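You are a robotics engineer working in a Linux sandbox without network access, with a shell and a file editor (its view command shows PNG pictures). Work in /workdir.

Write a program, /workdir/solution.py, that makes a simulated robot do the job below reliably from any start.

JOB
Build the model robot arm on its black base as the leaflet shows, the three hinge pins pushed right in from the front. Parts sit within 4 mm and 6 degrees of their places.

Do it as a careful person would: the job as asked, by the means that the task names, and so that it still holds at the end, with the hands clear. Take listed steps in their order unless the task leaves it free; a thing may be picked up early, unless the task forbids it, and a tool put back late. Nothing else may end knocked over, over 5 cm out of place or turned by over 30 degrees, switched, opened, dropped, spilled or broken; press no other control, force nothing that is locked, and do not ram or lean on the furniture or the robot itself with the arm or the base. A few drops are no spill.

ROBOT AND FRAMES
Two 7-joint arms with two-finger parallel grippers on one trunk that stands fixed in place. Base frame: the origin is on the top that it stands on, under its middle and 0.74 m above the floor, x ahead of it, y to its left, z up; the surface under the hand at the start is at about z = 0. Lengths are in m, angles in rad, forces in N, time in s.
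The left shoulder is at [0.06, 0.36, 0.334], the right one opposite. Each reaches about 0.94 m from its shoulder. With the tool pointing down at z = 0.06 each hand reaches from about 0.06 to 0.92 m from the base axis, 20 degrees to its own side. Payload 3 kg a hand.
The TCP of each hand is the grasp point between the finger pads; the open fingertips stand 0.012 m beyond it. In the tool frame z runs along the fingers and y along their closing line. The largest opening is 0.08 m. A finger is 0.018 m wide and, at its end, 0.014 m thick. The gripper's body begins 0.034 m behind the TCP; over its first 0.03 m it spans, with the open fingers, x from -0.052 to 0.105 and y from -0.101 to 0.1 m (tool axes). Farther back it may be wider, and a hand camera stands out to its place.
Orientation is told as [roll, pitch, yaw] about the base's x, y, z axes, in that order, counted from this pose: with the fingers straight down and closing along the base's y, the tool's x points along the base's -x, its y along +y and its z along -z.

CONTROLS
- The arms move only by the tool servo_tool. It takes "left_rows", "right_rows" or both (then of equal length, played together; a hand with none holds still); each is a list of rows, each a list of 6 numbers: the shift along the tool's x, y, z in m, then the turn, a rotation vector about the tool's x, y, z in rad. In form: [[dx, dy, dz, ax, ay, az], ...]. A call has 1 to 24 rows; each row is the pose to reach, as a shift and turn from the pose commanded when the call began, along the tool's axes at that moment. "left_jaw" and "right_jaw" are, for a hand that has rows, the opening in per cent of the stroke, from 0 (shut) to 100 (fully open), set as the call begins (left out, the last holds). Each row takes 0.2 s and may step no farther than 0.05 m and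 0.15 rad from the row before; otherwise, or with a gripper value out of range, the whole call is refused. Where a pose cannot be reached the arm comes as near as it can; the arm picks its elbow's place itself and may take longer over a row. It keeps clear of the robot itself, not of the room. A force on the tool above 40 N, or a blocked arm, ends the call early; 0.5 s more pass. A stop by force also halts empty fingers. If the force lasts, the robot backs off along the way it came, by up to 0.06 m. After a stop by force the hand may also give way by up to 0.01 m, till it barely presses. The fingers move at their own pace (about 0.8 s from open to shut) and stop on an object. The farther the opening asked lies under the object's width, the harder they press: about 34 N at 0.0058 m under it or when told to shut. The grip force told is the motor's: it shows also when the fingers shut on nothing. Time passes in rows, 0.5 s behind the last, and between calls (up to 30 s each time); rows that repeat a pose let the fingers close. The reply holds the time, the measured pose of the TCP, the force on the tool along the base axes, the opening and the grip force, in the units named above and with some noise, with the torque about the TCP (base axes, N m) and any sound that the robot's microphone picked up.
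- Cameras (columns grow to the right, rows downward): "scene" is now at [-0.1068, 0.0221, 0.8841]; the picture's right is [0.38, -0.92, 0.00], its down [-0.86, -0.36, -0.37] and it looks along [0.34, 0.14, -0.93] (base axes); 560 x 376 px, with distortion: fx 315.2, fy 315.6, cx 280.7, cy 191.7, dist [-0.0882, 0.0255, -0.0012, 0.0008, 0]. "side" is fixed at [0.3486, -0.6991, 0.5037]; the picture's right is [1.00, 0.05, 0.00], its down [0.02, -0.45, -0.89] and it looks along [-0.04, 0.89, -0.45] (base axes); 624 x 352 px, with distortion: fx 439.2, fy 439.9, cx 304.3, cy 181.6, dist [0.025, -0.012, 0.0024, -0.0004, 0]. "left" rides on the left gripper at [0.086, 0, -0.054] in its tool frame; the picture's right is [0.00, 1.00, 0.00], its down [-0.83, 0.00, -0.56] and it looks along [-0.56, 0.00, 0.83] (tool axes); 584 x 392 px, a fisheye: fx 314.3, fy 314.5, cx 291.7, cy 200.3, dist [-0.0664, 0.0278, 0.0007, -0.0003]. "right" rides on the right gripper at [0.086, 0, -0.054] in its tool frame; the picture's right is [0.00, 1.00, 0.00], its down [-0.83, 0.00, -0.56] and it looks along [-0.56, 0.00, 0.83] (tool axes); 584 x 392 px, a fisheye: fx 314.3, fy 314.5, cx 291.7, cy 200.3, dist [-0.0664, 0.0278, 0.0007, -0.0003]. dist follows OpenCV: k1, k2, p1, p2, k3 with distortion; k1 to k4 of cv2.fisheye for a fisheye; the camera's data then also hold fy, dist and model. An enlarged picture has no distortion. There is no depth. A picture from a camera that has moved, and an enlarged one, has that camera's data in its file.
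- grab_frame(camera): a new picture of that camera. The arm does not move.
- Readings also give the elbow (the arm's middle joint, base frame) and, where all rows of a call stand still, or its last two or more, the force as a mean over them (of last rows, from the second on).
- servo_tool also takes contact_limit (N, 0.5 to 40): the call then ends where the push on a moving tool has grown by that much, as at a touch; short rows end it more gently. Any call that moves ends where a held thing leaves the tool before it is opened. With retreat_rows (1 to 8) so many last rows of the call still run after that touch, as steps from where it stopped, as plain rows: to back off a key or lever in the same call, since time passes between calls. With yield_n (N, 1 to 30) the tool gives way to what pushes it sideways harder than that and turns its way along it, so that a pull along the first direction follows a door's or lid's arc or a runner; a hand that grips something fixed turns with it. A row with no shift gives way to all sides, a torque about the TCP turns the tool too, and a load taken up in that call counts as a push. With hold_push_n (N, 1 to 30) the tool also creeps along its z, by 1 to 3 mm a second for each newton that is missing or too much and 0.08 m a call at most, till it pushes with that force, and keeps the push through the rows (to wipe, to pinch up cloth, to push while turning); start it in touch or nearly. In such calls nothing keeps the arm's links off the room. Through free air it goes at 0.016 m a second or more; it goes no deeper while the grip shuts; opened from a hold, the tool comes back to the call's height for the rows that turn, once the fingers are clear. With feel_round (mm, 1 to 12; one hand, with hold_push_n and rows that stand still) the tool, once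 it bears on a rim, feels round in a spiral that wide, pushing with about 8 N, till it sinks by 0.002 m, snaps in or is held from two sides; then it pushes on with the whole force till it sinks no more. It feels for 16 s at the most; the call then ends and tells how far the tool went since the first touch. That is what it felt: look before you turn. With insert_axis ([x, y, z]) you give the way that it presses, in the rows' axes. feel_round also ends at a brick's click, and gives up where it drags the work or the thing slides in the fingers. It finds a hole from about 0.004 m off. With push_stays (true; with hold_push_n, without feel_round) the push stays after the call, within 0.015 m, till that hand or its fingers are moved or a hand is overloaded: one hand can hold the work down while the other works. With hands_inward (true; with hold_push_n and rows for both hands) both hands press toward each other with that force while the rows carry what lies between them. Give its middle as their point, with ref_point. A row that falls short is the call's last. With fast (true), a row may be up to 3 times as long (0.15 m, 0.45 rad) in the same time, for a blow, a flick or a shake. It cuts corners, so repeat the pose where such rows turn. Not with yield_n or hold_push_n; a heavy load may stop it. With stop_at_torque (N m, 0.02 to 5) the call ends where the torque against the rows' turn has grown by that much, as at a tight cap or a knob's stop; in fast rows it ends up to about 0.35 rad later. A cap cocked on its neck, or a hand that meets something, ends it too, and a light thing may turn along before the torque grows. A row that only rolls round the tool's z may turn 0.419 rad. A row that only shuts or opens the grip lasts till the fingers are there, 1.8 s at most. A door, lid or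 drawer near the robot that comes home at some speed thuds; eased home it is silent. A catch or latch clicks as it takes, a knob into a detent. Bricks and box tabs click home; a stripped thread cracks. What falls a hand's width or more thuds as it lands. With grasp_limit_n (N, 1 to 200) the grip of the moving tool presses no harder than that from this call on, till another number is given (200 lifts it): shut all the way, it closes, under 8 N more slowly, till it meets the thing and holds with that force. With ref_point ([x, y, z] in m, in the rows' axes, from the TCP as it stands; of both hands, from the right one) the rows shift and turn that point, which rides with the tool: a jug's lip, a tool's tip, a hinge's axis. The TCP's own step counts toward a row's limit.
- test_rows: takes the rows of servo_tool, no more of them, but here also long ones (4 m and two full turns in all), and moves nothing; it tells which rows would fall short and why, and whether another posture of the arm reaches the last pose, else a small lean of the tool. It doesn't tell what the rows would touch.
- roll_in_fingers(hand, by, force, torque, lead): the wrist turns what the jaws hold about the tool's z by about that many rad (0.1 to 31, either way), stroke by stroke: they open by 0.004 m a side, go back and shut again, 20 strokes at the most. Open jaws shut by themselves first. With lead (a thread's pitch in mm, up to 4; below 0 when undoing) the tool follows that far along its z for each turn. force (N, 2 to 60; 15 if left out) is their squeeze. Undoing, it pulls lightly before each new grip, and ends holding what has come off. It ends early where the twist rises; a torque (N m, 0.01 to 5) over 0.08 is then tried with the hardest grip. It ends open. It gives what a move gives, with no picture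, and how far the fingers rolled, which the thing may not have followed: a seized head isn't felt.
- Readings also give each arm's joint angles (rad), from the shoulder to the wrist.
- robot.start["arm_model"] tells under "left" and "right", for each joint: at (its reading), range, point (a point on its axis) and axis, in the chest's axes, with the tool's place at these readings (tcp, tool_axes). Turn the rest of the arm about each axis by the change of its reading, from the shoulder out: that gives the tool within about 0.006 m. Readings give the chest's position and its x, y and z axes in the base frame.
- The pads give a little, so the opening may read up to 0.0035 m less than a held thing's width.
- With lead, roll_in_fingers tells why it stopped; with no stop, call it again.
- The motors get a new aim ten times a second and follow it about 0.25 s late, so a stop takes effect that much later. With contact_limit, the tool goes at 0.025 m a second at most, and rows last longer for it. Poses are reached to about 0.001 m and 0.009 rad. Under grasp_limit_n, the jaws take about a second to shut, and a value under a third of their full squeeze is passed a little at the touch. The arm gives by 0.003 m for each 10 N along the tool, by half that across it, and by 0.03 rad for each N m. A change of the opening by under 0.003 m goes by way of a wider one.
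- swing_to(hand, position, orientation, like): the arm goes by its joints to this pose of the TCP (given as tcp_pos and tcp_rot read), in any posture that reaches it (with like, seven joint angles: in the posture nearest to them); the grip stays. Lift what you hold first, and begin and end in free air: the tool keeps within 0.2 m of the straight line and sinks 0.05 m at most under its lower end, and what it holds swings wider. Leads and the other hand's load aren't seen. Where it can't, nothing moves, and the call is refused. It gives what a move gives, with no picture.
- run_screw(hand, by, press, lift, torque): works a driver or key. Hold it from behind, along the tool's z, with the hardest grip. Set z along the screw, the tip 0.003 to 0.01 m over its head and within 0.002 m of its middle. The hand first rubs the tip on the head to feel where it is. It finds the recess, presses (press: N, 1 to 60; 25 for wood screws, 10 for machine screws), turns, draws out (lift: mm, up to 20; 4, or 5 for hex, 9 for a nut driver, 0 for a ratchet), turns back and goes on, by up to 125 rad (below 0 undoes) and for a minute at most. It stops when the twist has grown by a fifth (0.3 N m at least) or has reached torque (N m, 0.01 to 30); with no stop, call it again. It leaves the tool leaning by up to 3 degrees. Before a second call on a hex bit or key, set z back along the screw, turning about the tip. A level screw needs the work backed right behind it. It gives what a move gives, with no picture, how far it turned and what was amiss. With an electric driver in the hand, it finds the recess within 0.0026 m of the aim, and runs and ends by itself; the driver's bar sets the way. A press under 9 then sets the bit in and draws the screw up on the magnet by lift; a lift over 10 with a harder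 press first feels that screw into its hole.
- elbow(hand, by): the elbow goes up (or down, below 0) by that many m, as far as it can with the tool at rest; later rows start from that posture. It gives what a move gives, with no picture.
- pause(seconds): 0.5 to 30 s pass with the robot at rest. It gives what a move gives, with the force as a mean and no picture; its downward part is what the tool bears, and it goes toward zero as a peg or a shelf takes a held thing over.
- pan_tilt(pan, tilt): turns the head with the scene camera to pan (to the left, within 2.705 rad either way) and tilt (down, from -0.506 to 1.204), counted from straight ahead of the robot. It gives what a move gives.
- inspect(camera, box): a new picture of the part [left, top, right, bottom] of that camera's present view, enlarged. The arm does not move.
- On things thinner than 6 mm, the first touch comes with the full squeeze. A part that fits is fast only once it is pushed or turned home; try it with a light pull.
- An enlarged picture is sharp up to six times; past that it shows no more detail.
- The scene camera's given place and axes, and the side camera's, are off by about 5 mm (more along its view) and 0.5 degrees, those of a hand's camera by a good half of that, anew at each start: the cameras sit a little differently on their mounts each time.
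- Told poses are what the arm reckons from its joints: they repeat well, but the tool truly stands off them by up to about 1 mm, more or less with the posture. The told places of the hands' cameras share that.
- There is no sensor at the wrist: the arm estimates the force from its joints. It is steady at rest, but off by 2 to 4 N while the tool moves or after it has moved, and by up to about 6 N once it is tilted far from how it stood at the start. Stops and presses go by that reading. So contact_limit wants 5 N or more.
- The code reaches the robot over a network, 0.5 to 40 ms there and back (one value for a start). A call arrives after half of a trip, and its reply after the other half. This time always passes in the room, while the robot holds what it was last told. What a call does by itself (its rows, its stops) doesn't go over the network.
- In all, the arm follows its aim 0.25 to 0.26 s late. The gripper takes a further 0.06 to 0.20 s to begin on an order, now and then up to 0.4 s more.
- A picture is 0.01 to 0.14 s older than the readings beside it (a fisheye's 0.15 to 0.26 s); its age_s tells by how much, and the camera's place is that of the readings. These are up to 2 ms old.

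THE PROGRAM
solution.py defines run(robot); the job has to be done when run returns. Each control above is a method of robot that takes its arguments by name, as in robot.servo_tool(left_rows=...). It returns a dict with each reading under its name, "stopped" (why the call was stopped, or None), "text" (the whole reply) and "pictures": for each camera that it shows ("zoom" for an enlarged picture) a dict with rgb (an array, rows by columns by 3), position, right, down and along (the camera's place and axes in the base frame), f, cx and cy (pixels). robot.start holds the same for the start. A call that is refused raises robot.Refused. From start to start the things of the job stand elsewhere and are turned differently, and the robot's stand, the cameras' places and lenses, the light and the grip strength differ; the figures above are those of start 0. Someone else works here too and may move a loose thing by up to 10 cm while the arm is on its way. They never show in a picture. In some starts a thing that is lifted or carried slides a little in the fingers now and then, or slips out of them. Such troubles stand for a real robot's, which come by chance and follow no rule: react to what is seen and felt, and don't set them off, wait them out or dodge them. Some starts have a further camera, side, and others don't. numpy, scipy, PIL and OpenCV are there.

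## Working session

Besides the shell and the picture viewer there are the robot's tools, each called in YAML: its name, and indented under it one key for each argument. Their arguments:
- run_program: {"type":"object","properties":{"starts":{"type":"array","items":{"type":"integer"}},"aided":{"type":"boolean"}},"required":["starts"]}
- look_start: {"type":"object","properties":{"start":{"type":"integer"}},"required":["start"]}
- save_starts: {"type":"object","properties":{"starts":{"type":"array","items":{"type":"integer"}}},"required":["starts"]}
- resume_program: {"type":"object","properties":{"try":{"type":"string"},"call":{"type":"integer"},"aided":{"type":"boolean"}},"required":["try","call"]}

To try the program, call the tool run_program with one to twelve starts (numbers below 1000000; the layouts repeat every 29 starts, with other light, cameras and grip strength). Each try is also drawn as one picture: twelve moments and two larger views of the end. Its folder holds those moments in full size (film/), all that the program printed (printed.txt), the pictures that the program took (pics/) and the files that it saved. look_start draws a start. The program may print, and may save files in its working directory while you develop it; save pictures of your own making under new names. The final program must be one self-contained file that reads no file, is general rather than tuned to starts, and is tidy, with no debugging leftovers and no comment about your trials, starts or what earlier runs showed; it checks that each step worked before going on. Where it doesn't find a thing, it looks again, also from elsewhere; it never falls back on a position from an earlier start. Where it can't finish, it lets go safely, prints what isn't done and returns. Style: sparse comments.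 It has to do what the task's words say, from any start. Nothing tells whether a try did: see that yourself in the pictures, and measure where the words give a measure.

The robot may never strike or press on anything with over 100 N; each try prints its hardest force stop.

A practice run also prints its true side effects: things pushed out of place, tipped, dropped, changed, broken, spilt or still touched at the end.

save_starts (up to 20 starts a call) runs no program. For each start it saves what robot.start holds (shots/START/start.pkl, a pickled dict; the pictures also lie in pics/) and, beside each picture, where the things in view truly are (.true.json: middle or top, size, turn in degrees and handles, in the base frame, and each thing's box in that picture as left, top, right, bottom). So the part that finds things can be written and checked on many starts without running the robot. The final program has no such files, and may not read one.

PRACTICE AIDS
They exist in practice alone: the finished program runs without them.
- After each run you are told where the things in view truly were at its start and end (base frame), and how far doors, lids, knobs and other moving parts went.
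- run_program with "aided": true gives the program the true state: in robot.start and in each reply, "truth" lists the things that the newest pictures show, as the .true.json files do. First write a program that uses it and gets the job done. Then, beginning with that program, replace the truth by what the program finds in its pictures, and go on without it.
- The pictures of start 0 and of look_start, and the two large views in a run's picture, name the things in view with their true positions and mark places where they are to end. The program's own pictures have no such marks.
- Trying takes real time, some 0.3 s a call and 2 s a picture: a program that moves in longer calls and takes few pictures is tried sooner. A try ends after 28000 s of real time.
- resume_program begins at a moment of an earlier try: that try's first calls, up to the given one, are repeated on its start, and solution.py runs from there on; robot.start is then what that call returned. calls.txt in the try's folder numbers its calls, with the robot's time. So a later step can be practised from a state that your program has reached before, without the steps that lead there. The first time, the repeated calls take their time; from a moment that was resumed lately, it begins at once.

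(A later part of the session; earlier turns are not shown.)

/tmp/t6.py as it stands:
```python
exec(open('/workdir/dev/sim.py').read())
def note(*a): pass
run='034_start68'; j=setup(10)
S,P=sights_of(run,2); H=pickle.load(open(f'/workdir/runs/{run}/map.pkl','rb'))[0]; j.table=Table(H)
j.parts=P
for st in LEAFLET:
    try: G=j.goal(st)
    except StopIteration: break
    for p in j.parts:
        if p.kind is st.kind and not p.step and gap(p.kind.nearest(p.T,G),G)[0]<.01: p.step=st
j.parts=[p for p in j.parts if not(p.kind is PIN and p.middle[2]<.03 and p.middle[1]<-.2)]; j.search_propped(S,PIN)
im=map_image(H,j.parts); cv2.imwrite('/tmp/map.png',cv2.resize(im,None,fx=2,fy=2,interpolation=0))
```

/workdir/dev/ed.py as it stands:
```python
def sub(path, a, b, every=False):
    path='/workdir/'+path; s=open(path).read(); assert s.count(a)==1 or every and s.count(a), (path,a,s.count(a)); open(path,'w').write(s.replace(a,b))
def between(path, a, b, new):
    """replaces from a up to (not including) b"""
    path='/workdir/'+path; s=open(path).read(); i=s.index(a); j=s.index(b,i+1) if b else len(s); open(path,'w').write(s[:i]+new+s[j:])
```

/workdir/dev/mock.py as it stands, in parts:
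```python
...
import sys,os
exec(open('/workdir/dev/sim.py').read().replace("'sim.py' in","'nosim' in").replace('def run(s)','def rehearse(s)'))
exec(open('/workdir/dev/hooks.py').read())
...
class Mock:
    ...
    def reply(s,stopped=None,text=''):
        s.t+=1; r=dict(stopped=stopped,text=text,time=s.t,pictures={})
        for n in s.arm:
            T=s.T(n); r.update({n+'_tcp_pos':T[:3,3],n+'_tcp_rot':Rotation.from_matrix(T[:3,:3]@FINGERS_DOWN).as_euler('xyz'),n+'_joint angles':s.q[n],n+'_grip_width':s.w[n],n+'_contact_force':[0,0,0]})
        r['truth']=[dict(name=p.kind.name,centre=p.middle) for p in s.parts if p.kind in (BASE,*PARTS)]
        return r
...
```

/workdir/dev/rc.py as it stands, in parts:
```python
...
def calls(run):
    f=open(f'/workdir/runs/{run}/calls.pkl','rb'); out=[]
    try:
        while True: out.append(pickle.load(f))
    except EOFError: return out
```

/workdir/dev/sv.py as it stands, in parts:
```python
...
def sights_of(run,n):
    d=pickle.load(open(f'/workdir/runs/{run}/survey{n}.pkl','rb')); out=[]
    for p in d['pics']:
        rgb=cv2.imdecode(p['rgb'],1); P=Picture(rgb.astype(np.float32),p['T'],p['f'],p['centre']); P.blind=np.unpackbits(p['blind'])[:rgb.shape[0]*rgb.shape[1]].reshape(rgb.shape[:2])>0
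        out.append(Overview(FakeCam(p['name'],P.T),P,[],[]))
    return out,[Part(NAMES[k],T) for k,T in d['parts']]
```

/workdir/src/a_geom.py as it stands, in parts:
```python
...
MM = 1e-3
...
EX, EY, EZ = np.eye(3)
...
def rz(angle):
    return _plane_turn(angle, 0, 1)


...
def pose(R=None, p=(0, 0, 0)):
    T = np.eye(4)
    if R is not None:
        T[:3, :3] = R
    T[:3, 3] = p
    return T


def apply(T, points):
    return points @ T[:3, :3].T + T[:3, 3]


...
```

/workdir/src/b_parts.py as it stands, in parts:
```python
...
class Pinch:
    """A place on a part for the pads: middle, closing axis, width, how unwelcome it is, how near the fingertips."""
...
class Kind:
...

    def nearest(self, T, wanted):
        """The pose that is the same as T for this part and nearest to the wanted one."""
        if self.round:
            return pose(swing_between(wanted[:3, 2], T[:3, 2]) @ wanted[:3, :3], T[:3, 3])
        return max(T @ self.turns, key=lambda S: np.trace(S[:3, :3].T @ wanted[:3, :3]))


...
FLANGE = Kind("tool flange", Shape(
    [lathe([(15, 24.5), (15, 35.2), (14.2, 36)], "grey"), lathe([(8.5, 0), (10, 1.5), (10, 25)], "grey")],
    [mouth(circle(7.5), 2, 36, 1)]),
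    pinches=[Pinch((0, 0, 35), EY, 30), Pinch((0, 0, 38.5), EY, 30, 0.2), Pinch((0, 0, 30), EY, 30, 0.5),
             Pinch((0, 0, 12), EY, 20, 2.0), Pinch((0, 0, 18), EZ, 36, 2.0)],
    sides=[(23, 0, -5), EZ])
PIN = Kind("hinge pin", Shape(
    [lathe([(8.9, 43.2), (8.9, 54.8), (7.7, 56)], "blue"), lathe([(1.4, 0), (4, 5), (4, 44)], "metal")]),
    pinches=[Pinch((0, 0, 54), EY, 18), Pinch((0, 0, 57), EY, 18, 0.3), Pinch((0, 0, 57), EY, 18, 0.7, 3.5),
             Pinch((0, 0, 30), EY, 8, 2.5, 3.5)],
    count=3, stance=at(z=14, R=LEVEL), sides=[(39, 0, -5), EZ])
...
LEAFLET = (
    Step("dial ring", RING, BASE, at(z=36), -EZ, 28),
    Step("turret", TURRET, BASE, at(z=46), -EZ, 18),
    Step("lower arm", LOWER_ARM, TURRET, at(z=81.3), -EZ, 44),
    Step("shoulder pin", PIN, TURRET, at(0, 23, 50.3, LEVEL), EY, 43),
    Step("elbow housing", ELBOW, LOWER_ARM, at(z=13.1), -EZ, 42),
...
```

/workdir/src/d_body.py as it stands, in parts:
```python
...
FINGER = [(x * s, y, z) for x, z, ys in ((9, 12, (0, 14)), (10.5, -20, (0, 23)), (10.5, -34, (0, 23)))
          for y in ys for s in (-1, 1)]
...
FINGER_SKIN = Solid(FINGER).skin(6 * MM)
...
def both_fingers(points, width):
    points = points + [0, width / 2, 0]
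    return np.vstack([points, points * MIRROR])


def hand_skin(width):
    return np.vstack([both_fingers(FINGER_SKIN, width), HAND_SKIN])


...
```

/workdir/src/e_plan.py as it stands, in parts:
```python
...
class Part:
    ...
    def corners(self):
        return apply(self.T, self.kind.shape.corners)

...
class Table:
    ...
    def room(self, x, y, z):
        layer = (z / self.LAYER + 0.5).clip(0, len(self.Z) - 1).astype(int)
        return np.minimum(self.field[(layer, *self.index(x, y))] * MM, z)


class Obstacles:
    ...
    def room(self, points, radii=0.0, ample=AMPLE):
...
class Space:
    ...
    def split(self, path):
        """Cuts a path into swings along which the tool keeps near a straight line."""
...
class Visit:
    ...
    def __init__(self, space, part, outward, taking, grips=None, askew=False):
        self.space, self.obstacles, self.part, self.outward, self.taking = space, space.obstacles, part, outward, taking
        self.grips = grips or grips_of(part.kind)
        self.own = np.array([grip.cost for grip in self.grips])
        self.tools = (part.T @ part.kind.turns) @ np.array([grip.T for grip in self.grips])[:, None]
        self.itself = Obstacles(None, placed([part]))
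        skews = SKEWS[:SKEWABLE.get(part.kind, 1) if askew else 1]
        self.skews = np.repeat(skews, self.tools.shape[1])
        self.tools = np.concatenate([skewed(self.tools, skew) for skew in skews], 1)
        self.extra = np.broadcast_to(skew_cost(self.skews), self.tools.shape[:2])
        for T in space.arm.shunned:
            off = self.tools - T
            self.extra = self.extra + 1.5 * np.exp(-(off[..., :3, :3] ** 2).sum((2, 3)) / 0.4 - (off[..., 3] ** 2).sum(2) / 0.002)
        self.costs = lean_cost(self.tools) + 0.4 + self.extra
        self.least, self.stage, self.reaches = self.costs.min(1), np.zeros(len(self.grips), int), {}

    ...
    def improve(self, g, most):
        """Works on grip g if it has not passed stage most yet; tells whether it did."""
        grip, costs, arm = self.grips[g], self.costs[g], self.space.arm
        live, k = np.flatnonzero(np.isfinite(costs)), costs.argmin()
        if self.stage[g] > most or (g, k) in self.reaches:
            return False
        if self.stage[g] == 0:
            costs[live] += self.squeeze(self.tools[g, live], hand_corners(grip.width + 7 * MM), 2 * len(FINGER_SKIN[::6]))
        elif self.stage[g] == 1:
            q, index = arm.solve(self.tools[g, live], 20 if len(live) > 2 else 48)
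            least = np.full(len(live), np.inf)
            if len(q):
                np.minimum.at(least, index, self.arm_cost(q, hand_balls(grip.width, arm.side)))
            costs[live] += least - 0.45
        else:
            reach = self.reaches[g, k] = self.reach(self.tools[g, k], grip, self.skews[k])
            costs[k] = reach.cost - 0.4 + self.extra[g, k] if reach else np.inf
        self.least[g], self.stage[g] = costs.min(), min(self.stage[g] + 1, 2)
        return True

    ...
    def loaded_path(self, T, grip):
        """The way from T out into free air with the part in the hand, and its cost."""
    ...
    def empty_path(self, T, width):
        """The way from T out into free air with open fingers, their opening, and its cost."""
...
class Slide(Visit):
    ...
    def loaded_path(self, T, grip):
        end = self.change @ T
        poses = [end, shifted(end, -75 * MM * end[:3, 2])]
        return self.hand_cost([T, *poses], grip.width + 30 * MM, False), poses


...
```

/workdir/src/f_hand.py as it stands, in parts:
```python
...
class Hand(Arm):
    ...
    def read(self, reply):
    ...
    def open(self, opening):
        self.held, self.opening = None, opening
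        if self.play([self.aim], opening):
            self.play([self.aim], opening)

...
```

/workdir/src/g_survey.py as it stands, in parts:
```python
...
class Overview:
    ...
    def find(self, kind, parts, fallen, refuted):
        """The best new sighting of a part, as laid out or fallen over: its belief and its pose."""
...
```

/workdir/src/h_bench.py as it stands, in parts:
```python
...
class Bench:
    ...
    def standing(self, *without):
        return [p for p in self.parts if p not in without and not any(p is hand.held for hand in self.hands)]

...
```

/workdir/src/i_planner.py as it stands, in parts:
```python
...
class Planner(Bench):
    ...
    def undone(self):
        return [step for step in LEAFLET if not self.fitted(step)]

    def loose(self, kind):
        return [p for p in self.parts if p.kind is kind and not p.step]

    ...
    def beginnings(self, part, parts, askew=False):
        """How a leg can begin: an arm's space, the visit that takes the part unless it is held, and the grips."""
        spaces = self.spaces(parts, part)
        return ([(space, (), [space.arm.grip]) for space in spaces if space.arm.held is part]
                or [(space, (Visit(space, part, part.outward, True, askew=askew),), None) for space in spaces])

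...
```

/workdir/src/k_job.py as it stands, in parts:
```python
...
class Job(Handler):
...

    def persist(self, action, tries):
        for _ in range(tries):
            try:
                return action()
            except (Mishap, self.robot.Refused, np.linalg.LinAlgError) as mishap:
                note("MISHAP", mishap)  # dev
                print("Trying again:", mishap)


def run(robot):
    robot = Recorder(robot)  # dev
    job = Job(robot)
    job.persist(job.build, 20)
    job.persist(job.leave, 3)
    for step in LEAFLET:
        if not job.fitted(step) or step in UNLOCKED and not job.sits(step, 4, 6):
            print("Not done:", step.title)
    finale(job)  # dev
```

```bash
cd /workdir; sed -n 1,70p src/d_body.py; cat src/f_hand.py
```

```text
# ---------------------------------------------------------------- the robot's own build

UPPER_ARM, FORE_ARM, WRIST_TO_TCP = np.array([[0.0825, 0, 0.316], [-0.0825, 0, 0.384], [-0.088, 0, 0.207]])
FINGERS_DOWN = np.diag([-1.0, 1.0, -1.0])
STROKE = 80 * MM

# balls (x, y, z, radius in mm) that cover each link of the right arm; the left arm is its mirror image
LINKS = (
    ((0, 0, -170, 58), (0, -5, -115, 58), (0, -30, -60, 58), (0, -35, 0, 58), (0, -72, 0, 57)),
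    ((0, 35, 0, 58), (0, 72, 0, 57), (0, 30, 60, 58), (0, 5, 115, 58), (0, 0, 170, 57)),
    ((0, 0, 215, 57), (25, 15, 262, 57), (82, 28, 316, 54), (82, 58, 316, 52), (55, 35, 290, 54)),
    ((0, -28, 0, 54), (0, -58, 0, 52), (-35, -32, 35, 54), (-75, -8, 70, 56), (-82, 0, 115, 56)),
    ((0, 0, -220, 56), (0, 40, -185, 42), (0, 72, -150, 32), (0, 85, -110, 28), (0, 88, -70, 30), (0, 80, -25, 40),
     (0, 78, 0, 50), (0, 40, 0, 50)),
    ((0, -8, 0, 50), (-45, 0, -5, 48), (-88, 0, -38, 46), (-88, 0, 0, 48), (-88, 0, 45, 46)),
    ((0, 0, -135, 48),),
)
FOOT = ((0, 0, 105, 62), (0, 0, 50, 72), (-50, 0, 75, 66), (-100, 0, 60, 62), (-10, 62, 15, 34), (-10, -62, 15, 34),
        (-65, 58, 15, 34), (-65, -58, 15, 34), (-120, 50, 15, 34), (-120, -50, 15, 34), (40, 30, 10, 36),
        (40, -30, 10, 36), (12, 0, 111, 88))
MAST = ([(0, 0, 20, 62), (0, 0, 65, 40)] + [(x, 0, 95, 36) for x in range(-120, 61, 36)]
        + [(-0.3 * h, 0, 100 + h, 45) for h in range(30, 331, 50)] + [(-100, 0, z, 55) for z in range(480, 900, 70)]
        + [(-110, 0, 890, 90)])
MAST_FOOT = [(solid, np.eye(4)) for solid in (box((-150, 74), 27, (84, 106)), lathe([(51, 0), (51, 85)]))]
HAND_BALLS = ([(0, y, -52, 27) for y in range(-84, 85, 28)] + [(0, y, -80, 36) for y in range(-74, 75, 37)]
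              + [(93, 0, -66, 26), (58, 0, -84, 20), (-38, 0, -64, 28), (0, -58, -122, 38), (0, 72, -120, 32),
                 (0, 0, -115, 46)])
FINGER_BALLS = ((0, 7, 4, 14), (0, 9, -12, 15), (0, 12, -27, 17))
HAND_SOLIDS = [
    Solid([(x * s, y * t, z) for x, y, z in ((18, 99, -34), (23, 101, -45), (31, 101, -75), (31, 98, -100))
           for s in (-1, 1) for t in (-1, 1)]),
    box((-53, -20), 16, (-82, -46)), box((76, 106), 14, (-84, -48)),
    prism([(20, -102), (20, -84), (80, -64), (90, -82)], 1, (-14, 14)), lathe([(45, -135), (45, -100)])]
FINGER = [(x * s, y, z) for x, z, ys in ((9, 12, (0, 14)), (10.5, -20, (0, 23)), (10.5, -34, (0, 23)))
          for y in ys for s in (-1, 1)]
HAND_SKIN = np.vstack([s.skin(12 * MM) for s in HAND_SOLIDS])
FINGER_SKIN = Solid(FINGER).skin(6 * MM)
MIRROR = np.array([1, -1, 1])


def both_fingers(points, width):
    points = points + [0, width / 2, 0]
    return np.vstack([points, points * MIRROR])


def hand_skin(width):
    return np.vstack([both_fingers(FINGER_SKIN, width), HAND_SKIN])


def hand_corners(width):
    return np.vstack([both_fingers(FINGER_SKIN[::6], width), HAND_SKIN[::8]]
                     + [solid.corners for solid in HAND_SOLIDS[:3]])


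def hand_shape(width):
    fingers = both_fingers((np.array(FINGER) * [1.1, 1.05, 1] + [0, -0.5, 0.8]) * MM, width).reshape(2, -1, 3) / MM
    shape = Hider(HAND_SOLIDS[:2] + [Solid(f) for f in fingers])
    shape.width = width  # dev
    return shape


def hand_balls(width, side):
    body, finger = np.array(HAND_BALLS) * MM, np.array(FINGER_BALLS) * MM
    fingers = np.c_[both_fingers(finger[:, :3], width), np.tile(finger[:, 3], 2)]
    return np.vstack([body * [1, side, 1, 1], fingers])


def carried(poses, points):


# ---------------------------------------------------------------- hands and cameras

MOUNT = pose(np.array([[0, 1, 0], [-0.8279, 0, -0.5609], [-0.5609, 0, 0.8279]]).T, (0.086, 0, -0.054))


class Mishap(Exception):
    """Something did not go as planned; the step starts again from what is there now."""


def camera_pose(data):
    R = Rotation.from_matrix(np.array([data["right"], data["down"], data["along"]]).T).as_matrix()
    return pose(R, data["position"])


class Camera:
    """told is the pose that the robot reports; told @ fix is where the camera really sits."""

    def __init__(self, robot, name):
        self.robot, self.name, self.lens = robot, name, robot.start["pictures"][name]
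        self.size = np.array(self.lens["rgb"].shape[1::-1])
        self.told, self.fix = camera_pose(self.lens), np.eye(4)

    @property
    def eye(self):
        return (self.told @ self.fix)[:3, 3]

    def turn(self, pan, tilt):
        self.robot.pan_tilt(pan=pan, tilt=tilt)

    def pixels(self, points):
        lens, v = self.lens, apply(inv(self.told @ self.fix), points)
        side = np.hypot(v[:, 0], v[:, 1]) + 1e-9
        angle, k = np.arctan2(side, v[:, 2]), lens["dist"]
        if lens.get("model") == "fisheye":
            r = angle * np.polyval([*k[::-1], 1], angle ** 2)
        else:
            r = np.tan(np.minimum(angle, 1.0))
            r *= 1 + k[0] * r ** 2 + k[1] * r ** 4
        return lens["f"] * v[:, :2] * (r / side)[:, None] + (lens["cx"], lens["cy"])

    def shows(self, points):
        uv = self.pixels(points)
        return ((uv > 0) & (uv < self.size)).all(1)

    def enlarged(self, middle, half):
        half = np.clip(half, self.size.min() / 12, self.size / 2 - 1)
        middle = np.clip(middle, half + 0.5, self.size - half - 0.5)
        reply = self.robot.inspect(camera=self.name, box=np.r_[middle - half, middle + half].tolist())
        data = reply["pictures"]["zoom"]
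        self.told = camera_pose(data)
        return Picture(data["rgb"], self.told @ self.fix, data["f"], (data["cx"], data["cy"]))

    def zoom(self, points, border):
        """An enlarged picture of the place where the points are."""
        uv = self.pixels(points).clip(0, self.size)
        border *= self.lens["f"] / norm(points.mean(0) - self.eye)
        return self.enlarged((uv.min(0) + uv.max(0)) / 2, np.ptp(uv, axis=0) / 2 + border)

    def overview(self, low, high, pixel=0.8 * MM):
        """Enlarged pictures of the table from low to high, joined as if the camera looked straight down."""
        self.told = camera_pose(self.robot.grab_frame(camera=self.name)["pictures"][self.name])
        width, height = ((np.array(high) - low) / pixel).astype(int)
        whole = Picture(np.zeros((height, width, 3), np.float32), pose(rx(np.pi), self.eye), self.eye[2] / pixel,
                        (self.eye[:2] - (low[0], high[1])) * (1, -1) / pixel)
        whole.blind = np.ones((height, width), bool)
        ground = self.pixels(whole.ground(np.mgrid[:width:25, :height:25].reshape(2, -1).T))
        tiles = (4, 4) if self.name == "scene" else (3, 2)
        half = self.size / tiles / 2
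        for index in np.ndindex(*tiles):
            middle = (2 * np.array(index) + 1) * half
            if (abs(ground - middle) < half).all(1).any():
                tile = self.enlarged(middle, 1.06 * half)
                warp = tile.matrix @ inv(whole.matrix)
                rgba = cv2.warpPerspective(np.dstack([tile.rgb, np.full_like(tile.rgb[..., 0], 255)]), warp, (width, height),
                                           flags=cv2.INTER_LINEAR | cv2.WARP_INVERSE_MAP)
                fresh, shared = (rgba[..., 3] == 255) & whole.blind, (rgba[..., 3] == 255) & ~whole.blind
                gain = np.median((whole.rgb[shared] + 1) / (rgba[shared, :3] + 1.0), axis=0) if shared.sum() > 99 else 1
                whole.rgb[fresh], whole.blind[fresh] = rgba[fresh, :3] * gain, False
        whole.rgb *= 130 / np.median(whole.rgb[~whole.blind, 1])
        return whole


class Hand(Arm):
    def __init__(self, robot, name):
        super().__init__(robot.start, name)
        self.robot, self.camera = robot, Camera(robot, name)
        self.held = self.grip = None
        self.opening, self.way_out, self.wake, self.reach = STROKE, [], [], None
        self.read(robot.start)
        self.aim = self.T

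    def read(self, reply):
        name = self.name
        self.T = pose(Rotation.from_euler("xyz", reply[name + "_tcp_rot"]).as_matrix() @ FINGERS_DOWN,
                      reply[name + "_tcp_pos"])
        self.q, self.width = np.array(reply[name + "_joint angles"]), reply[name + "_grip_width"]
        self.force = np.array(reply.get(name + "_mean force", reply[name + "_contact_force"]))
        self.camera.told = self.T @ MOUNT
        if self.held:
            self.held.T = self.T @ inv(self.grip.T)
        return reply["stopped"]

    @property
    def gear(self):
        balls = hand_balls(self.width, self.side)
        return np.vstack([balls, load_balls(self.held.kind.shape, inv(self.grip.T))]) if self.held else balls

    def rows(self, poses):
        steps = inv(self.aim) @ np.array(poses)
        return {self.name + "_rows": np.c_[steps[:, :3, 3], rotvec(steps[:, :3, :3])].tolist()}

    def reaches(self, poses):
        return "fall short" not in self.robot.test_rows(**self.rows(poses))["text"]

    def play(self, poses, opening=None, **options):
        """Moves through poses, one a row; returns why it was stopped, if it was."""
        if opening is not None:
            options[self.name + "_jaw"] = float(np.clip(100 * opening / STROKE, 0, 100))
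        for k in range(0, len(poses), 24):
            reply = self.robot.servo_tool(**self.rows(poses[k:k + 24]), **options)
            stopped = self.read(reply) or ("out of reach" if "out of reach" in reply["text"] else None)
            note("play", self.name, len(poses[k:k + 24]), options, "err", twist_to(poses[k:k + 24][-1], self.T, self.T[:3, 3]) * 1e3, "F", self.force, "M", reply[self.name + "_wrist_torque"], "w", self.width, stopped or "", odd(reply))  # dev
            self.aim = self.T if stopped else poses[k:k + 24][-1]
            if stopped:
                return stopped
        return None

    def move(self, *poses, step=20 * MM, **options):
        stopped = self.play(through([self.aim, *poses], step)[1:], **options)
        if stopped:
            raise Mishap(f"the {self.name} hand did not get through: {stopped}")

    def settle(self, T, away):
        """Comes to T by a last step long enough for the motors to take it in full."""
        self.move(twisted(T, np.r_[2.4 * MM * away, 0.024 * away], T[:3, 3]), T, step=12 * MM)

    def rest(self):
        self.read(self.robot.pause(seconds=0.5))

    def open(self, opening):
        self.held, self.opening = None, opening
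        if self.play([self.aim], opening):
            self.play([self.aim], opening)

    def shut(self, part, grip):
        self.play([self.aim], 0.0)
        self.held, self.grip = part, grip
        if not self.holds:
            raise Mishap(f"the {part.kind.name} is not in the grip")

    @property
    def holds(self):
        return self.held is not None and -5 * MM < self.width - self.grip.width < 4 * MM

    def back_out(self):
        """Returns to free air from a tight place."""
        poses, self.way_out = self.way_out, []
        if poses:
            self.move(*poses, step=10 * MM)
        self.reach = None

    def stands_at(self, q):
        off = norm(np.subtract(*self.balls(np.array([self.q, q]), self.gear)[0]), axis=1)
        return off.max() < 60 * MM and off[len(self.radii):].max() < 10 * MM

    def swing(self, q, halvings=3):
        T, self.wake = self.tool(q), [self.q] + self.wake[:9]
        angles = Rotation.from_matrix(T[:3, :3] @ FINGERS_DOWN).as_euler("xyz")
        try:
            reply = self.robot.swing_to(hand=self.name, position=T[:3, 3].tolist(), orientation=angles.tolist(),
                                        like=q.tolist())
        except self.robot.Refused:
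            note("halved", halvings, self.name, self.q.round(3).tolist(), q.round(3).tolist())  # dev
            if not halvings:
                raise
            for via in ((self.q + q) / 2, q):
                self.swing(via, halvings - 1)
            return
        stopped = self.read(reply)
        self.aim = self.T if stopped else T
        note("swing", self.name, "t", reply["time"], "dq", (self.q - q).round(2), "err", twist_to(T, self.T, self.T[:3, 3]) * 1e3, stopped or "")  # dev
        if stopped:
            raise Mishap(f"the {self.name} arm was stopped: {stopped}")
```

```bash
cd /workdir; export OMP_NUM_THREADS=1 OPENBLAS_NUM_THREADS=1; cat > /tmp/e.py <<'EOF'
exec(open('/workdir/dev/ed.py').read())
sub('src/d_body.py','MIRROR = np','FINGER_CORNERS = np.vstack([np.array(FINGER[:4]) * MM, FINGER_SKIN[::6]])\nMIRROR = np')
sub('src/d_body.py','both_fingers(FINGER_SKIN[::6], width)','both_fingers(FINGER_CORNERS, width)')
sub('src/e_plan.py','2 * len(FINGER_SKIN[::6])','2 * len(FINGER_CORNERS)')
sub('src/e_plan.py','self.tools = (part.T @ part.kind.turns) @','self.tools = part.kind.alike(part.T) @')
sub('src/b_parts.py','''    def nearest(self, T, wanted):''','''    def alike(self, T):
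        """The poses that are the same as T for this part; of a round one that lies, some have a level y."""
        if self.round and abs(T[2, 2]) < 0.95:
            T = T @ pose(rz(np.arctan2(T[2, 1], T[2, 0])))
        return T @ self.turns

    def nearest(self, T, wanted):''')
EOF
python /tmp/e.py; sed -i 's/if not tr: print(.none.); break/if not tr: print("none"); break\n        if tr[0].part.kind is DOT:\n            way=-unit(tr[0].put.before[1][:3,3]-tr[0].put.T[:3,3]); m=j.loose(j.undone()[0].kind)[0]; m.T=shifted(m.T,way*.02); print("shove",way,time.time()-t0); continue/' /tmp/t5.py; timeout 500 python /tmp/t5.py 2>&1 | sed 's/\[(0.*)\] //'| cut -c1-220 | grep -v "^\['"
```

```text
  propped tool flange 97 (0.7257938256172163, array([ 0.29 , -0.101,  0.019]), array([-0.41 ,  0.857, -0.312]))
  plan tool flange 12.00 6.31 2
>> tool flange tool flange right False grip 0.03488372093023251 0.03 take 1.9354344213103247 [-0.16   0.335 -0.928] put 2.035252981359616 [0.48  0.36  0.013] [0.846 0.489 0.212] 3.240708112716675
  plan stylus 12.00 -0.35 1
  plan tool flange 12.00 0.60 1
>> tool flange tool flange left True grip 0.2 0.03 take 0.5399544562971001 [-0.588 -0.339 -0.734] put 0.6625634391346121 [ 0.198 -0.021  0.208] [-0.034 -0.002  0.999] 0.4852025508880615
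  plan stylus 12.00 -0.35 1
>> stylus stylus right True grip 0.15882352941176467 0.014 take 0.2061451213460282 [-0.003  0.007 -1.   ] put 0.08927097873309107 [ 0.198 -0.021  0.202] [-0.034 -0.002  0.999] 0.05548834800720215
  propped hinge pin 470 (0.8318794522071685, array([ 0.31 , -0.277,  0.015]), array([-0.941,  0.22 , -0.258]))
  plan top motor 12.00 inf 0
  plan top motor 4.00 inf 0
  plan top motor -4.00 inf 0
  plan top motor -10.00 inf 0
  plan forearm 12.00 0.40 1
  plan wrist housing 12.00 -0.50 1
  plan wrist pin 12.00 inf 0
  plan wrist pin 4.00 inf 0
  plan wrist pin -4.00 inf 0
  plan wrist pin -10.00 inf 0
  plan tool flange 12.00 1.31 1
  plan stylus 12.00 -0.41 1
  plan top motor 12.00 inf 0
  plan top motor 4.00 inf 0
  plan top motor -4.00 inf 0
  plan top motor -10.00 inf 0
shove [ 0.5   -0.866 -0.   ] 17.812314748764038
  plan top motor 12.00 1.59 1
>> top motor axis motor left True grip 0.07792207792207795 0.028 take 1.108460148043151 [-0.044  0.164 -0.986] put 1.199376936115398 [0.33  0.031 0.24 ] [ 0.021 -0.006  1.   ] 0.13403558731079102
  plan forearm 12.00 0.40 1
>> forearm forearm right True grip 0.0 0.032 take 0.9105684496387338 [-0.332  0.543 -0.771] put 0.28907235454263264 [0.289 0.056 0.201] [ 0.021 -0.006  1.   ] 0.31333017349243164
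  plan wrist housing 12.00 -0.50 1
>> wrist housing wrist housing right True grip 0.0 0.04 take 0.05690378388289461 [-0.  0. -1.] put 0.23872345735444717 [0.24  0.086 0.203] [ 0.021 -0.006  1.   ] 0.029636144638061523
  plan wrist pin 12.00 inf 0
  plan wrist pin 4.00 inf 0
  plan wrist pin -4.00 inf 0
  plan wrist pin -10.00 inf 0
shove [-1. -0. -0.] 5.6110124588012695
  plan wrist pin 12.00 7.00 2
>> wrist pin hinge pin right False grip 2.5875 0.008 take 1.1032582440149734 [ 0.265 -0.327 -0.907] put 0.40937717510648575 [ 0.56  -0.28   0.007] [0.992 0.    0.127] 2.2373549938201904
  plan wrist pin 12.00 1.20 1
>> wrist pin hinge pin right True grip 0.43043478260869567 0.018000000000000002 take 0.45505941664812494 [ 0.04  -0.    -0.999] put 1.1135739946180232 [0.26  0.08  0.202] [ 0.523  0.853 -0.006] 0.2146611213684082
  plan tool flange 12.00 1.31 1
>> tool flange tool flange left True grip 0.23571428571428565 0.03 take 1.2703063428335646 [-0.381 -0.33  -0.864] put 0.6069470259127349 [0.225 0.095 0.214] [ 0.021 -0.006  1.   ] 0.5015549659729004
  plan stylus 12.00 -0.41 1
>> stylus stylus right True grip 0.15882352941176467 0.014 take 0.2131544599456974 [-0.002  0.007 -1.   ] put 0.02273969629493655 [0.225 0.095 0.208] [ 0.021 -0.006  1.   ] 0.055289506912231445
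```

```bash
cd /workdir; export OMP_NUM_THREADS=1 OPENBLAS_NUM_THREADS=1; cp /tmp/t6.py /tmp/t7.py; cat >> /tmp/t7.py <<'EOF'
p=j.loose(PIN)[0]; print(p.T, p.corners[:,2].min())
space,(v,),_=j.beginnings(p,j.standing(),True)[1]
rows=[]
for g,grip in enumerate(v.grips):
    for k,T in enumerate(v.tools[g]):
        if T[2,2]<-.9 and abs(T[2,1])<.05:
            pts=apply(T,hand_skin(grip.width+.007)); r=v.obstacles.room(pts); n=2*len(FINGER_SKIN)
            rows.append((r[:n].min(),grip.width,grip.cost,T[:3,3],T[:3,2],pts[r[:n].argmin()],r[n:].min(),v.loaded_path(T,grip)[0],v.empty_path(T,grip.width)[0]))
for r in sorted(rows,key=lambda r:-r[0])[:8]: print(*[np.round(x,4) for x in r])
EOF
timeout 300 python /tmp/t7.py | cut -c1-300
```

```text
[[ 0.336 -0.046 -0.941  0.336]
 [ 0.503 -0.836  0.22  -0.284]
 [-0.797 -0.547 -0.258  0.023]
 [ 0.     0.     0.     1.   ]] -2.6062449676449162e-05
0.0009 0.018 0.85 [ 0.281 -0.271  0.015] [ 0.251 -0.059 -0.966] [ 0.271 -0.29   0.001] 0.0095 inf inf
0.0009 0.018 0.85 [ 0.281 -0.271  0.015] [ 0.251 -0.059 -0.966] [ 0.269 -0.295  0.001] 0.0095 inf inf
0.0003 0.018 0.05 [ 0.285 -0.272  0.012] [-0.001  0.    -1.   ] [ 0.288 -0.3    0.   ] 0.0217 inf inf
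0.0003 0.018 0.05 [ 0.285 -0.272  0.012] [-0.001  0.    -1.   ] [ 0.288 -0.3    0.   ] 0.0217 inf inf
0.0002 0.018 0.8333 [ 0.285 -0.272  0.015] [-0.334  0.078 -0.939] [ 0.285 -0.29   0.   ] 0.0063 inf inf
0.0002 0.018 0.8333 [ 0.285 -0.272  0.015] [-0.334  0.078 -0.939] [ 0.284 -0.293  0.   ] 0.012 inf inf
-0.0003 0.018 0.8 [ 0.285 -0.272  0.014] [-0.412  0.096 -0.906] [ 0.282 -0.298 -0.   ] 0.0016 inf inf
-0.0003 0.018 0.8 [ 0.285 -0.272  0.014] [-0.412  0.096 -0.906] [ 0.282 -0.298 -0.   ] 0.0057 inf inf
```

```bash
cd /workdir; export OMP_NUM_THREADS=1 OPENBLAS_NUM_THREADS=1; cat > /tmp/e.py <<'EOF'
exec(open('/workdir/dev/ed.py').read())
sub('src/b_parts.py','             Pinch((0, 0, 30), EY, 8, 2.5, 3.5)],','             Pinch((0, 0, 51), EY, 18, 1.2, 3.5), Pinch((0, 0, 30), EY, 8, 2.5, 3.5)],')
EOF
python /tmp/e.py; timeout 500 python /tmp/t5.py 2>&1 | sed 's/\[(0.*)\] //'| cut -c1-220 | grep  "^>>\|shove\|none" | tail -9; (timeout 400 python dev/sim.py 1 5 10 > /tmp/s1.txt 2>&1 &  timeout 400 python dev/sim.py 7 8 11 15 18 19 > /tmp/s2.txt 2>&1; wait); cat /tmp/s1.txt /tmp/s2.txt
```

```text
>> stylus stylus right True grip 0.15882352941176467 0.014 take 0.2061451213460282 [-0.003  0.007 -1.   ] put 0.08927097873309107 [ 0.198 -0.021  0.202] [-0.034 -0.002  0.999] 0.05597829818725586
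>> top motor hinge pin left False grip 1.264102564102564 0.018000000000000002 take 0.1518772667384028 [-0.001  0.    -1.   ] put 0.5881609628858057 [ 0.346 -0.184  0.014] [ 0.974 -0.226  0.001] 5.921034336090088
shove [ 0.5   -0.866 -0.   ] 4.532219409942627
>> top motor axis motor left True grip 0.07792207792207795 0.028 take 1.108460148043151 [-0.044  0.164 -0.986] put 1.199376936115398 [0.33  0.031 0.24 ] [ 0.021 -0.006  1.   ] 0.12425971031188965
>> forearm forearm right True grip 0.0 0.032 take 0.9105684496387338 [-0.332  0.543 -0.771] put 0.28907235454263264 [0.289 0.056 0.201] [ 0.021 -0.006  1.   ] 0.2837550640106201
>> wrist housing wrist housing right True grip 0.0 0.04 take 0.05690378388289461 [-0.  0. -1.] put 0.23872345735444717 [0.24  0.086 0.203] [ 0.021 -0.006  1.   ] 0.02792668342590332
>> wrist pin hinge pin right True grip 0.43043478260869567 0.018000000000000002 take 0.3224948174578227 [-0.083  0.019 -0.996] put 1.1135739946180232 [0.26  0.08  0.202] [ 0.523  0.853 -0.006] 0.20134496688842773
>> tool flange tool flange left True grip 0.23571428571428565 0.03 take 1.2703063428335646 [-0.381 -0.33  -0.864] put 0.6069470259127349 [0.225 0.095 0.214] [ 0.021 -0.006  1.   ] 0.4832925796508789
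>> stylus stylus right True grip 0.15882352941176467 0.014 take 0.2131544599456974 [-0.002  0.007 -1.   ] put 0.02273969629493655 [0.225 0.095 0.208] [ 0.021 -0.006  1.   ] 0.05406641960144043
 1 0.32,-0.01,-173  0.1 0.1 1.8 1.3 -0.1 2.7 2.0 0.2 0.5 -0.3 1.2 1.5 0.6 -0.4 17s
 5 0.36,0.21, -19  1.5 1.0 3.2 1.8 -0.1 2.3 1.8 -0.7 -0.2 -0.0 1.0 1.6 0.2 -0.6 12s
10 0.33,0.03, 177  [axis  -0.7] [base -0.4 [ 0.  0. -28.]] [axis  0.8] [wrist -0.2] 0.4 -0.6 0.7 1.5 -0.7 1.0 1.9 0.1 0.7 0.5 0.3 1.1 1.2 -0.4 18s
 7 0.32,0.07, -79  -0.1 0.5 2.2 1.1 -0.3 1.6 1.1 -0.6 -0.6 0.1 -0.3 0.8 0.1 -0.6 11s
 8 0.33,0.18, -80  [forea 0.8] 1.0 0.5 1.5 1.3 -0.6 2.0 1.0 0.4 -0.5 -0.4 1.1 1.0 0.2 -0.6 10s
11 0.33,0.08, -81  1.6 -0.6 0.5 1.2 -0.1 1.1 0.9 -0.5 <shy4> 1.5 -0.2 -0.3 1.1 -0.3 -0.6 23s
15 0.35,0.24,-166  [wrist 0.9] 1.5 -0.1 1.9 1.5 -0.0 1.0 2.3 0.3 0.3 1.6 -0.3 3.2 -0.4 -0.5 18s
18 0.36,0.23, -69  0.2 1.3 0.5 1.4 -0.2 1.1 1.1 -0.4 0.2 -0.3 -0.4 1.0 -0.4 -0.6 7s
19 0.32,0.12, -80  0.4 -0.7 1.7 1.7 -0.7 1.7 1.1 -0.3 0.1 -0.4 0.4 1.3 -0.4 -0.6 6s
```

```bash
cd /workdir; export OMP_NUM_THREADS=1 OPENBLAS_NUM_THREADS=1; cat dev/rc.py; cat > /tmp/t8.py <<'EOF'
import glob,pickle,numpy as np
exec(open('/workdir/dev/rc.py').read())
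np.set_printoptions(precision=3,suppress=True)
for d in sorted(glob.glob('/workdir/runs/0[23]*_start*/calls.pkl')):
    run=d.split('/')[-2]; C=calls(run); held={'left':None,'right':None}; prev=None
    for i,(name,args,r) in enumerate(C):
        if not isinstance(r,dict) or 'left_grip_width' not in r: continue
        for h in held:
            w=r[h+'_grip_width']
            if h+'_jaw' in args: held[h]=(w,i,np.array(r[h+'_tcp_pos']),r['time']) if args[h+'_jaw']==0 and w>.005 else None
            elif held[h] and w<held[h][0]-.006:
                print(run,h,'w %.3f'%held[h][0],'calls',i-held[h][1],name,'from',held[h][2],'prev',np.array(prev[h+'_tcp_pos']),'now',np.array(r[h+'_tcp_pos']),'dt %.1f'%(r['time']-held[h][3]),str(r['stopped'])[:50]); held[h]=None
        prev=r
EOF
python /tmp/t8.py
```

```text
import pickle,numpy as np
np.set_printoptions(precision=3,suppress=True,linewidth=200)
def calls(run):
    f=open(f'/workdir/runs/{run}/calls.pkl','rb'); out=[]
    try:
        while True: out.append(pickle.load(f))
    except EOFError: return out
027_start1 right w 0.027 calls 1 servo_tool from [ 0.494 -0.427  0.031] prev [ 0.494 -0.427  0.031] now [ 0.494 -0.426  0.11 ] dt 2.6 stopped in row 8 (right hand): the held thing left
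029_start13 right w 0.040 calls 1 servo_tool from [0.211 0.281 0.057] prev [0.211 0.281 0.057] now [0.211 0.28  0.138] dt 2.5 stopped in row 8 (right hand): the held thing left
030_start17 right w 0.024 calls 1 servo_tool from [0.294 0.401 0.056] prev [0.294 0.401 0.056] now [0.294 0.405 0.149] dt 2.5 stopped in row 9 (right hand): the held thing left
030_start17 left w 0.024 calls 1 servo_tool from [0.293 0.393 0.056] prev [0.293 0.393 0.056] now [0.293 0.393 0.112] dt 1.9 stopped in row 7 (left hand): the force on the too
030_start17 right w 0.024 calls 1 servo_tool from [0.293 0.391 0.056] prev [0.293 0.391 0.056] now [0.294 0.395 0.115] dt 1.9 stopped in row 8 (right hand): the held thing left
030_start17 right w 0.024 calls 1 servo_tool from [0.292 0.386 0.056] prev [0.292 0.386 0.056] now [0.292 0.39  0.139] dt 2.3 stopped in row 9 (right hand): the held thing left
030_start17 left w 0.024 calls 2 swing_to from [0.292 0.386 0.056] prev [0.292 0.386 0.136] now [0.292 0.387 0.137] dt 3.0 stopped (left hand): the force on the tool passed 
030_start17 left w 0.024 calls 5 swing_to from [0.294 0.383 0.057] prev [0.292 0.383 0.067] now [0.375 0.367 0.1  ] dt 8.8 stopped (left hand): the held thing left the tool;
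030_start17 right w 0.024 calls 1 servo_tool from [0.347 0.369 0.056] prev [0.347 0.369 0.056] now [0.348 0.37  0.128] dt 2.2 stopped in row 9 (right hand): the force on the to
030_start17 left w 0.024 calls 1 servo_tool from [0.345 0.364 0.056] prev [0.345 0.364 0.056] now [0.345 0.365 0.145] dt 2.6 stopped in row 8 (left hand): the force on the too
030_start17 right w 0.024 calls 2 pause from [0.343 0.361 0.056] prev [0.343 0.36  0.077] now [0.343 0.361 0.076] dt 2.5 None
030_start17 right w 0.024 calls 1 servo_tool from [0.316 0.35  0.056] prev [0.316 0.35  0.056] now [0.316 0.351 0.109] dt 1.6 stopped in row 6 (right hand): the force on the to
030_start17 right w 0.024 calls 1 servo_tool from [0.315 0.344 0.056] prev [0.315 0.344 0.056] now [0.317 0.349 0.13 ] dt 2.2 stopped in row 9 (right hand): the held thing left
030_start17 left w 0.024 calls 1 servo_tool from [0.318 0.344 0.056] prev [0.318 0.344 0.056] now [0.321 0.345 0.136] dt 2.4 stopped in row 9 (left hand): the held thing left 
030_start17 left w 0.024 calls 1 servo_tool from [0.322 0.342 0.057] prev [0.322 0.342 0.057] now [0.324 0.342 0.1  ] dt 1.6 stopped in row 6 (left hand): the force on the too
030_start17 left w 0.024 calls 3 swing_to from [0.323 0.342 0.055] prev [0.323 0.343 0.136] now [0.318 0.376 0.152] dt 4.5 stopped (left hand): the force on the tool passed 
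030_start17 right w 0.024 calls 1 servo_tool from [0.31  0.376 0.056] prev [0.31  0.376 0.056] now [0.309 0.375 0.129] dt 2.1 stopped in row 8 (right hand): the force on the to
030_start17 right w 0.024 calls 1 servo_tool from [0.306 0.368 0.054] prev [0.306 0.368 0.054] now [0.306 0.371 0.138] dt 2.1 stopped in row 8 (right hand): the held thing left
030_start17 right w 0.024 calls 1 servo_tool from [0.304 0.356 0.054] prev [0.304 0.356 0.054] now [0.305 0.356 0.147] dt 2.5 stopped in row 8 (right hand): the held thing left
030_start17 right w 0.024 calls 3 swing_to from [0.307 0.348 0.055] prev [0.307 0.346 0.135] now [0.309 0.35  0.145] dt 5.3 stopped (right hand): the held thing left the tool
030_start17 left w 0.024 calls 1 servo_tool from [0.308 0.34  0.055] prev [0.308 0.34  0.055] now [0.306 0.338 0.103] dt 1.6 stopped in row 6 (left hand): the force on the too
030_start26 left w 0.027 calls 1 servo_tool from [ 0.057 -0.144  0.03 ] prev [ 0.057 -0.144  0.03 ] now [ 0.058 -0.143  0.111] dt 3.1 stopped in row 8 (left hand): the held thing left 
030_start9 left w 0.027 calls 1 servo_tool from [ 0.256 -0.2    0.031] prev [ 0.256 -0.2    0.031] now [ 0.256 -0.199  0.106] dt 2.3 stopped in row 8 (left hand): the held thing left 
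031_start12 right w 0.024 calls 5 servo_tool from [0.301 0.085 0.056] prev [0.305 0.082 0.058] now [0.308 0.082 0.058] dt 15.1 stopped in row 12 (right hand): the force on the t
033_start12 right w 0.024 calls 5 servo_tool from [0.275 0.117 0.055] prev [0.3   0.086 0.07 ] now [0.3   0.08  0.076] dt 20.3 stopped in row 12 (right hand): the force on the t
034_start1 left w 0.029 calls 4 swing_to from [ 0.401 -0.116  0.04 ] prev [ 0.212 -0.083  0.217] now [ 0.205 -0.08   0.308] dt 8.2 stopped (left hand): the held thing left the tool;
034_start5 right w 0.036 calls 1 servo_tool from [0.313 0.339 0.017] prev [0.313 0.339 0.017] now [0.314 0.339 0.08 ] dt 2.3 stopped in row 9 (right hand): the held thing left
034_start5 right w 0.027 calls 2 swing_to from [ 0.517 -0.108  0.031] prev [ 0.516 -0.107  0.111] now [ 0.547 -0.11   0.515] dt 4.5 None
034_start68 left w 0.027 calls 2 swing_to from [ 0.48  -0.169  0.019] prev [ 0.446 -0.177  0.079] now [ 0.275 -0.371  0.398] dt 6.0 None
```

```bash
cd /workdir; export OMP_NUM_THREADS=1 OPENBLAS_NUM_THREADS=1; (timeout 560 python dev/mock.py 3 1 2.0 > /tmp/m1.txt 2>&1 &  timeout 560 python dev/mock.py 7 2 2.0 > /tmp/m2.txt 2>&1; wait); tail -12 /tmp/m1.txt /tmp/m2.txt; grep -h "MOCK dropped\|MISHAP" runs/m3_1/log.txt runs/m7_2/log.txt | cut -c1-120
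```

```text
tail: option used in invalid context -- 1
grep: runs/m3_1/log.txt: No such file or directory
grep: runs/m7_2/log.txt: No such file or directory
```

```bash
cd /workdir; tail -n 8 /tmp/m1.txt; ls runs/m3_1
```

```text
    hand.move(shifted(hand.aim, np.clip(0.45 - hand.T[2, 3], 0, 0.15) * EZ), step=40 * MM)
    ~~~~~~~~~^^^^^^^^^^^^^^^^^^^^^^^^^^^^^^^^^^^^^^^^^^^^^^^^^^^^^^^^^^^^^^^^^^^^^^^^^^^^^
  File "/workdir/src/f_hand.py", line 131, in move
    stopped = self.play(through([self.aim, *poses], step)[1:], **options)
  File "/workdir/src/f_hand.py", line 124, in play
    note("play", self.name, len(poses[k:k + 24]), options, "err", twist_to(poses[k:k + 24][-1], self.T, self.T[:3, 3]) * 1e3, "F", self.force, "M", reply[self.name + "_wrist_torque"], "w", self.width, stopped or "", odd(reply))  # dev
                                                                                                                                                    ~~~~~^^^^^^^^^^^^^^^^^^^^^^^^^^^^^
KeyError: 'left_wrist_torque'
calls.pkl
```

```bash
cd /workdir; export OMP_NUM_THREADS=1 OPENBLAS_NUM_THREADS=1; sed -i "s/n+'_contact_force':\[0,0,0\]/n+'_contact_force':[0,0,0],n+'_wrist_torque':[0,0,0]/" dev/mock.py; cat > /tmp/t8.py <<'EOF'
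import glob,pickle,numpy as np
exec(open('/workdir/dev/rc.py').read())
for d in sorted(glob.glob('/workdir/runs/034_start*/calls.pkl')):
    run=d.split('/')[-2]; C=calls(run); held={'left':None,'right':None}; out=[]
    for i,(name,args,r) in enumerate(C):
        if not isinstance(r,dict) or 'left_grip_width' not in r: continue
        for h in held:
            w=r[h+'_grip_width']
            if h+'_jaw' in args:
                if held[h]: out.append('%d/%d'%(max(held[h][0])*100,r['time']-held[h][1]))
                held[h]=([0],r['time']) if args[h+'_jaw']==0 and w>.005 else None
            elif held[h]: held[h][0].append(r[h+'_tcp_pos'][2])
    print(run,*out)
EOF
python /tmp/t8.py; (timeout 540 python dev/mock.py 3 1 2.0 > /tmp/m1.txt 2>&1 &  timeout 540 python dev/mock.py 7 2 2.0 > /tmp/m2.txt 2>&1; wait); tail -n 12 /tmp/m1.txt /tmp/m2.txt; grep -h "MOCK dropped\|MISHAP" runs/m3_1/log.txt runs/m7_2/log.txt | cut -c1-120
```

```text
034_start1 18/26 16/24 56/34 20/33 29/32 29/43 47/31 18/29 27/23 30/27 20/31 27/26 23/30 30/10
034_start16 6/12 12/19 16/18 26/29 13/28 29/43 59/37 50/33 27/23 30/20 21/35 20/27 41/32 39/26 35/21
034_start17 6/21 31/19 12/22 16/20 15/15 27/26 9/25 29/32 16/26 48/27 30/49 32/26 23/30 20/49 20/39 56/25 35/24
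034_start2 12/23 16/73 29/37 9/26 32/33 16/30 11/43 36/22 30/21 27/79 25/36 20/34 29/27 35/35
034_start35 9/13 5/18 12/21 16/21 25/31 21/37 33/29 34/29 13/32 27/21 30/20 29/33 41/35 30/39 40/22 40/26
034_start4 12/73 17/43 22/37 9/24 29/32 18/28 26/30 27/24 30/22 25/31 19/29 28/35 29/23 35/25 27/19
034_start5 14/33 40/79 8/6 25/15 56/29 9/27 29/52 76/80 16/30 15/30 51/9 35/30 35/25 35/54 25/33 20/31 35/27
034_start68 57/22 5/11 16/15 12/23 19/21 23/26 38/45 29/45 46/42 39/56 27/20 39/9
==> /tmp/m1.txt <==
Trying again: the dial ring is not where it should be
Trying again: the hinge pin has left the fingers
Trying again: the stylus has left the fingers
3 1 truth: [] 201s

==> /tmp/m2.txt <==
Trying again: the model is not where it was
Trying again: the forearm has left the fingers
Trying again: the wrist housing has left the fingers
7 2 truth: [] 186s
 38/0.6 MISHAP the dial ring is not where it should be
133/2.2 MOCK dropped hinge pin [ 0.2  -0.18  0.01]
133/2.2 MISHAP the hinge pin has left the fingers
150/2.5 MOCK dropped stylus [ 0.46 -0.19  0.01]
150/2.5 MISHAP the stylus has left the fingers
 58/1.0 MISHAP the model is not where it was
 84/1.4 MOCK dropped forearm [0.62 0.4  0.02]
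 84/1.4 MISHAP the forearm has left the fingers
100/1.7 MOCK dropped wrist housing [0.29 0.19 0.02]
100/1.7 MISHAP the wrist housing has left the fingers
```

```bash
cd /workdir; export OMP_NUM_THREADS=1 OPENBLAS_NUM_THREADS=1; cat > /tmp/e.py <<'EOF'
exec(open('/workdir/dev/ed.py').read())
between('src/k_job.py','    def persist','def run','''    def persist(self, action, tries):
        """Repeats an action till it ends well, or has gone wrong that often at one step of the leaflet."""
        failures = [0] * (len(LEAFLET) + 1)
        while max(failures) < tries:
            try:
                return action()
            except (Mishap, self.robot.Refused, np.linalg.LinAlgError) as mishap:
                note("MISHAP", mishap)  # dev
                print("Setback:", mishap)
                failures[len(self.undone())] += 1


''')
sub('src/k_job.py','job.persist(job.build, 20)','job.persist(job.build, 8)')
EOF
python /tmp/e.py
cat > /tmp/t9.py <<'EOF'
exec(open('/workdir/dev/sim.py').read())
def note(*a): pass
for f in sorted(glob.glob('/workdir/runs/03[04]_start*/survey1.pkl')):
    run=f.split('/')[-2]; S,P=sights_of(run,1); fl=[p for p in P if p.kind is FLANGE]; rest=[p for p in P if p.kind is not FLANGE]
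    r=[s.find(FLANGE,rest,False,[]) for s in S[:3]]; r2=[s.find(FLANGE,P,k,[])[0] for s in S[:3] for k in (0,1)]
    print(run,[(round(float(b),2),T is not None and round(float(np.linalg.norm(T[:3,3]-fl[0].T[:3,3])*1e3))) for b,T in r],'false',round(float(max(r2)),2))
EOF
timeout 500 python /tmp/t9.py; grep -n -B12 "model is not" runs/m7_2/log.txt | cut -c1-200
```

```text
030_start12 [(0.88, 0), (0.0, False), (0.91, 2)] false 0.43
030_start14 [(0.88, 0), (0.0, False), (0.91, 3)] false 0.39
030_start17 [(0.85, 1), (0.0, False), (0.69, 4)] false 0.37
030_start22 [(0.82, 1), (0.0, False), (0.92, 1)] false 0.45
030_start24 [(0.81, 0), (0.21, 666), (0.75, 1)] false 0.43
030_start26 [(0.74, 1), (0.0, False), (0.81, 1)] false 0.41
030_start6 [(0.86, 0), (0.0, False), (0.39, 637)] false 0.48
030_start9 [(0.88, 0), (0.27, 473), (0.92, 1)] false 0.41
034_start1 [(0.8, 1), (0.0, False), (0.83, 1)] false 0.42
034_start16 [(0.76, 0), (0.0, False), (0.36, 649)] false 0.42
034_start17 [(0.86, 0), (0.0, False), (0.72, 4)] false 0.38
034_start2 [(0.84, 1), (0.33, 602), (0.87, 1)] false 0.48
034_start35 [(0.86, 0), (0.0, False), (0.41, 637)] false 0.48
034_start4 [(0.88, 0), (0.0, False), (0.93, 0)] false 0.48
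034_start5 [(0.86, 0), (0.0, False), (0.53, 5)] false 0.41
034_start68 [(0.81, 0), (0.35, 694), (0.73, 1)] false 0.39
361- 54/0.9     starts [(0.89, 347), (0.89, 347)] 2
362- 54/0.9     starts [(0.68, 25), (0.74, 23)] 1
363- 55/0.9     starts [(0.89, 346), (0.89, 346)] 1
364- 55/0.9     starts [(0.7, 25), (0.74, 24)] 7
365- 55/0.9   kept 49 after elbow housing
366- 55/0.9   check elbow housing [(0.89, 589), (0.69, 43)] doubt 3.179 rel [ -3.39   2.16  -0.34 -37.35 -47.83   7.41] wrong [-1.1 -3.3  0.2]
367- 58/1.0   vantage right 4.695
368- 58/1.0 swing right t 190 dq [0. 0. 0. 0. 0. 0. 0.] err [ 0.  0.  0. -0.  0.  0.] 
369- 58/1.0 play right 1 {'right_jaw': 100.0} err [ 0.  0.  0. -0.  0.  0.] F [0 0 0] M [0, 0, 0] w 0.080  
370- 58/1.0     starts [(0.26, 559), (0.15, 345)] 8
371- 58/1.0   kept 50 after elbow housing
372- 58/1.0   check elbow housing [(0.17, 564), (0.18, 270)] doubt 1.624 rel [ -3.39   2.16  -0.34 -37.35 -47.83   7.41] wrong [-1.1 -3.3  0.2]
373: 58/1.0 MISHAP the model is not where it was
```

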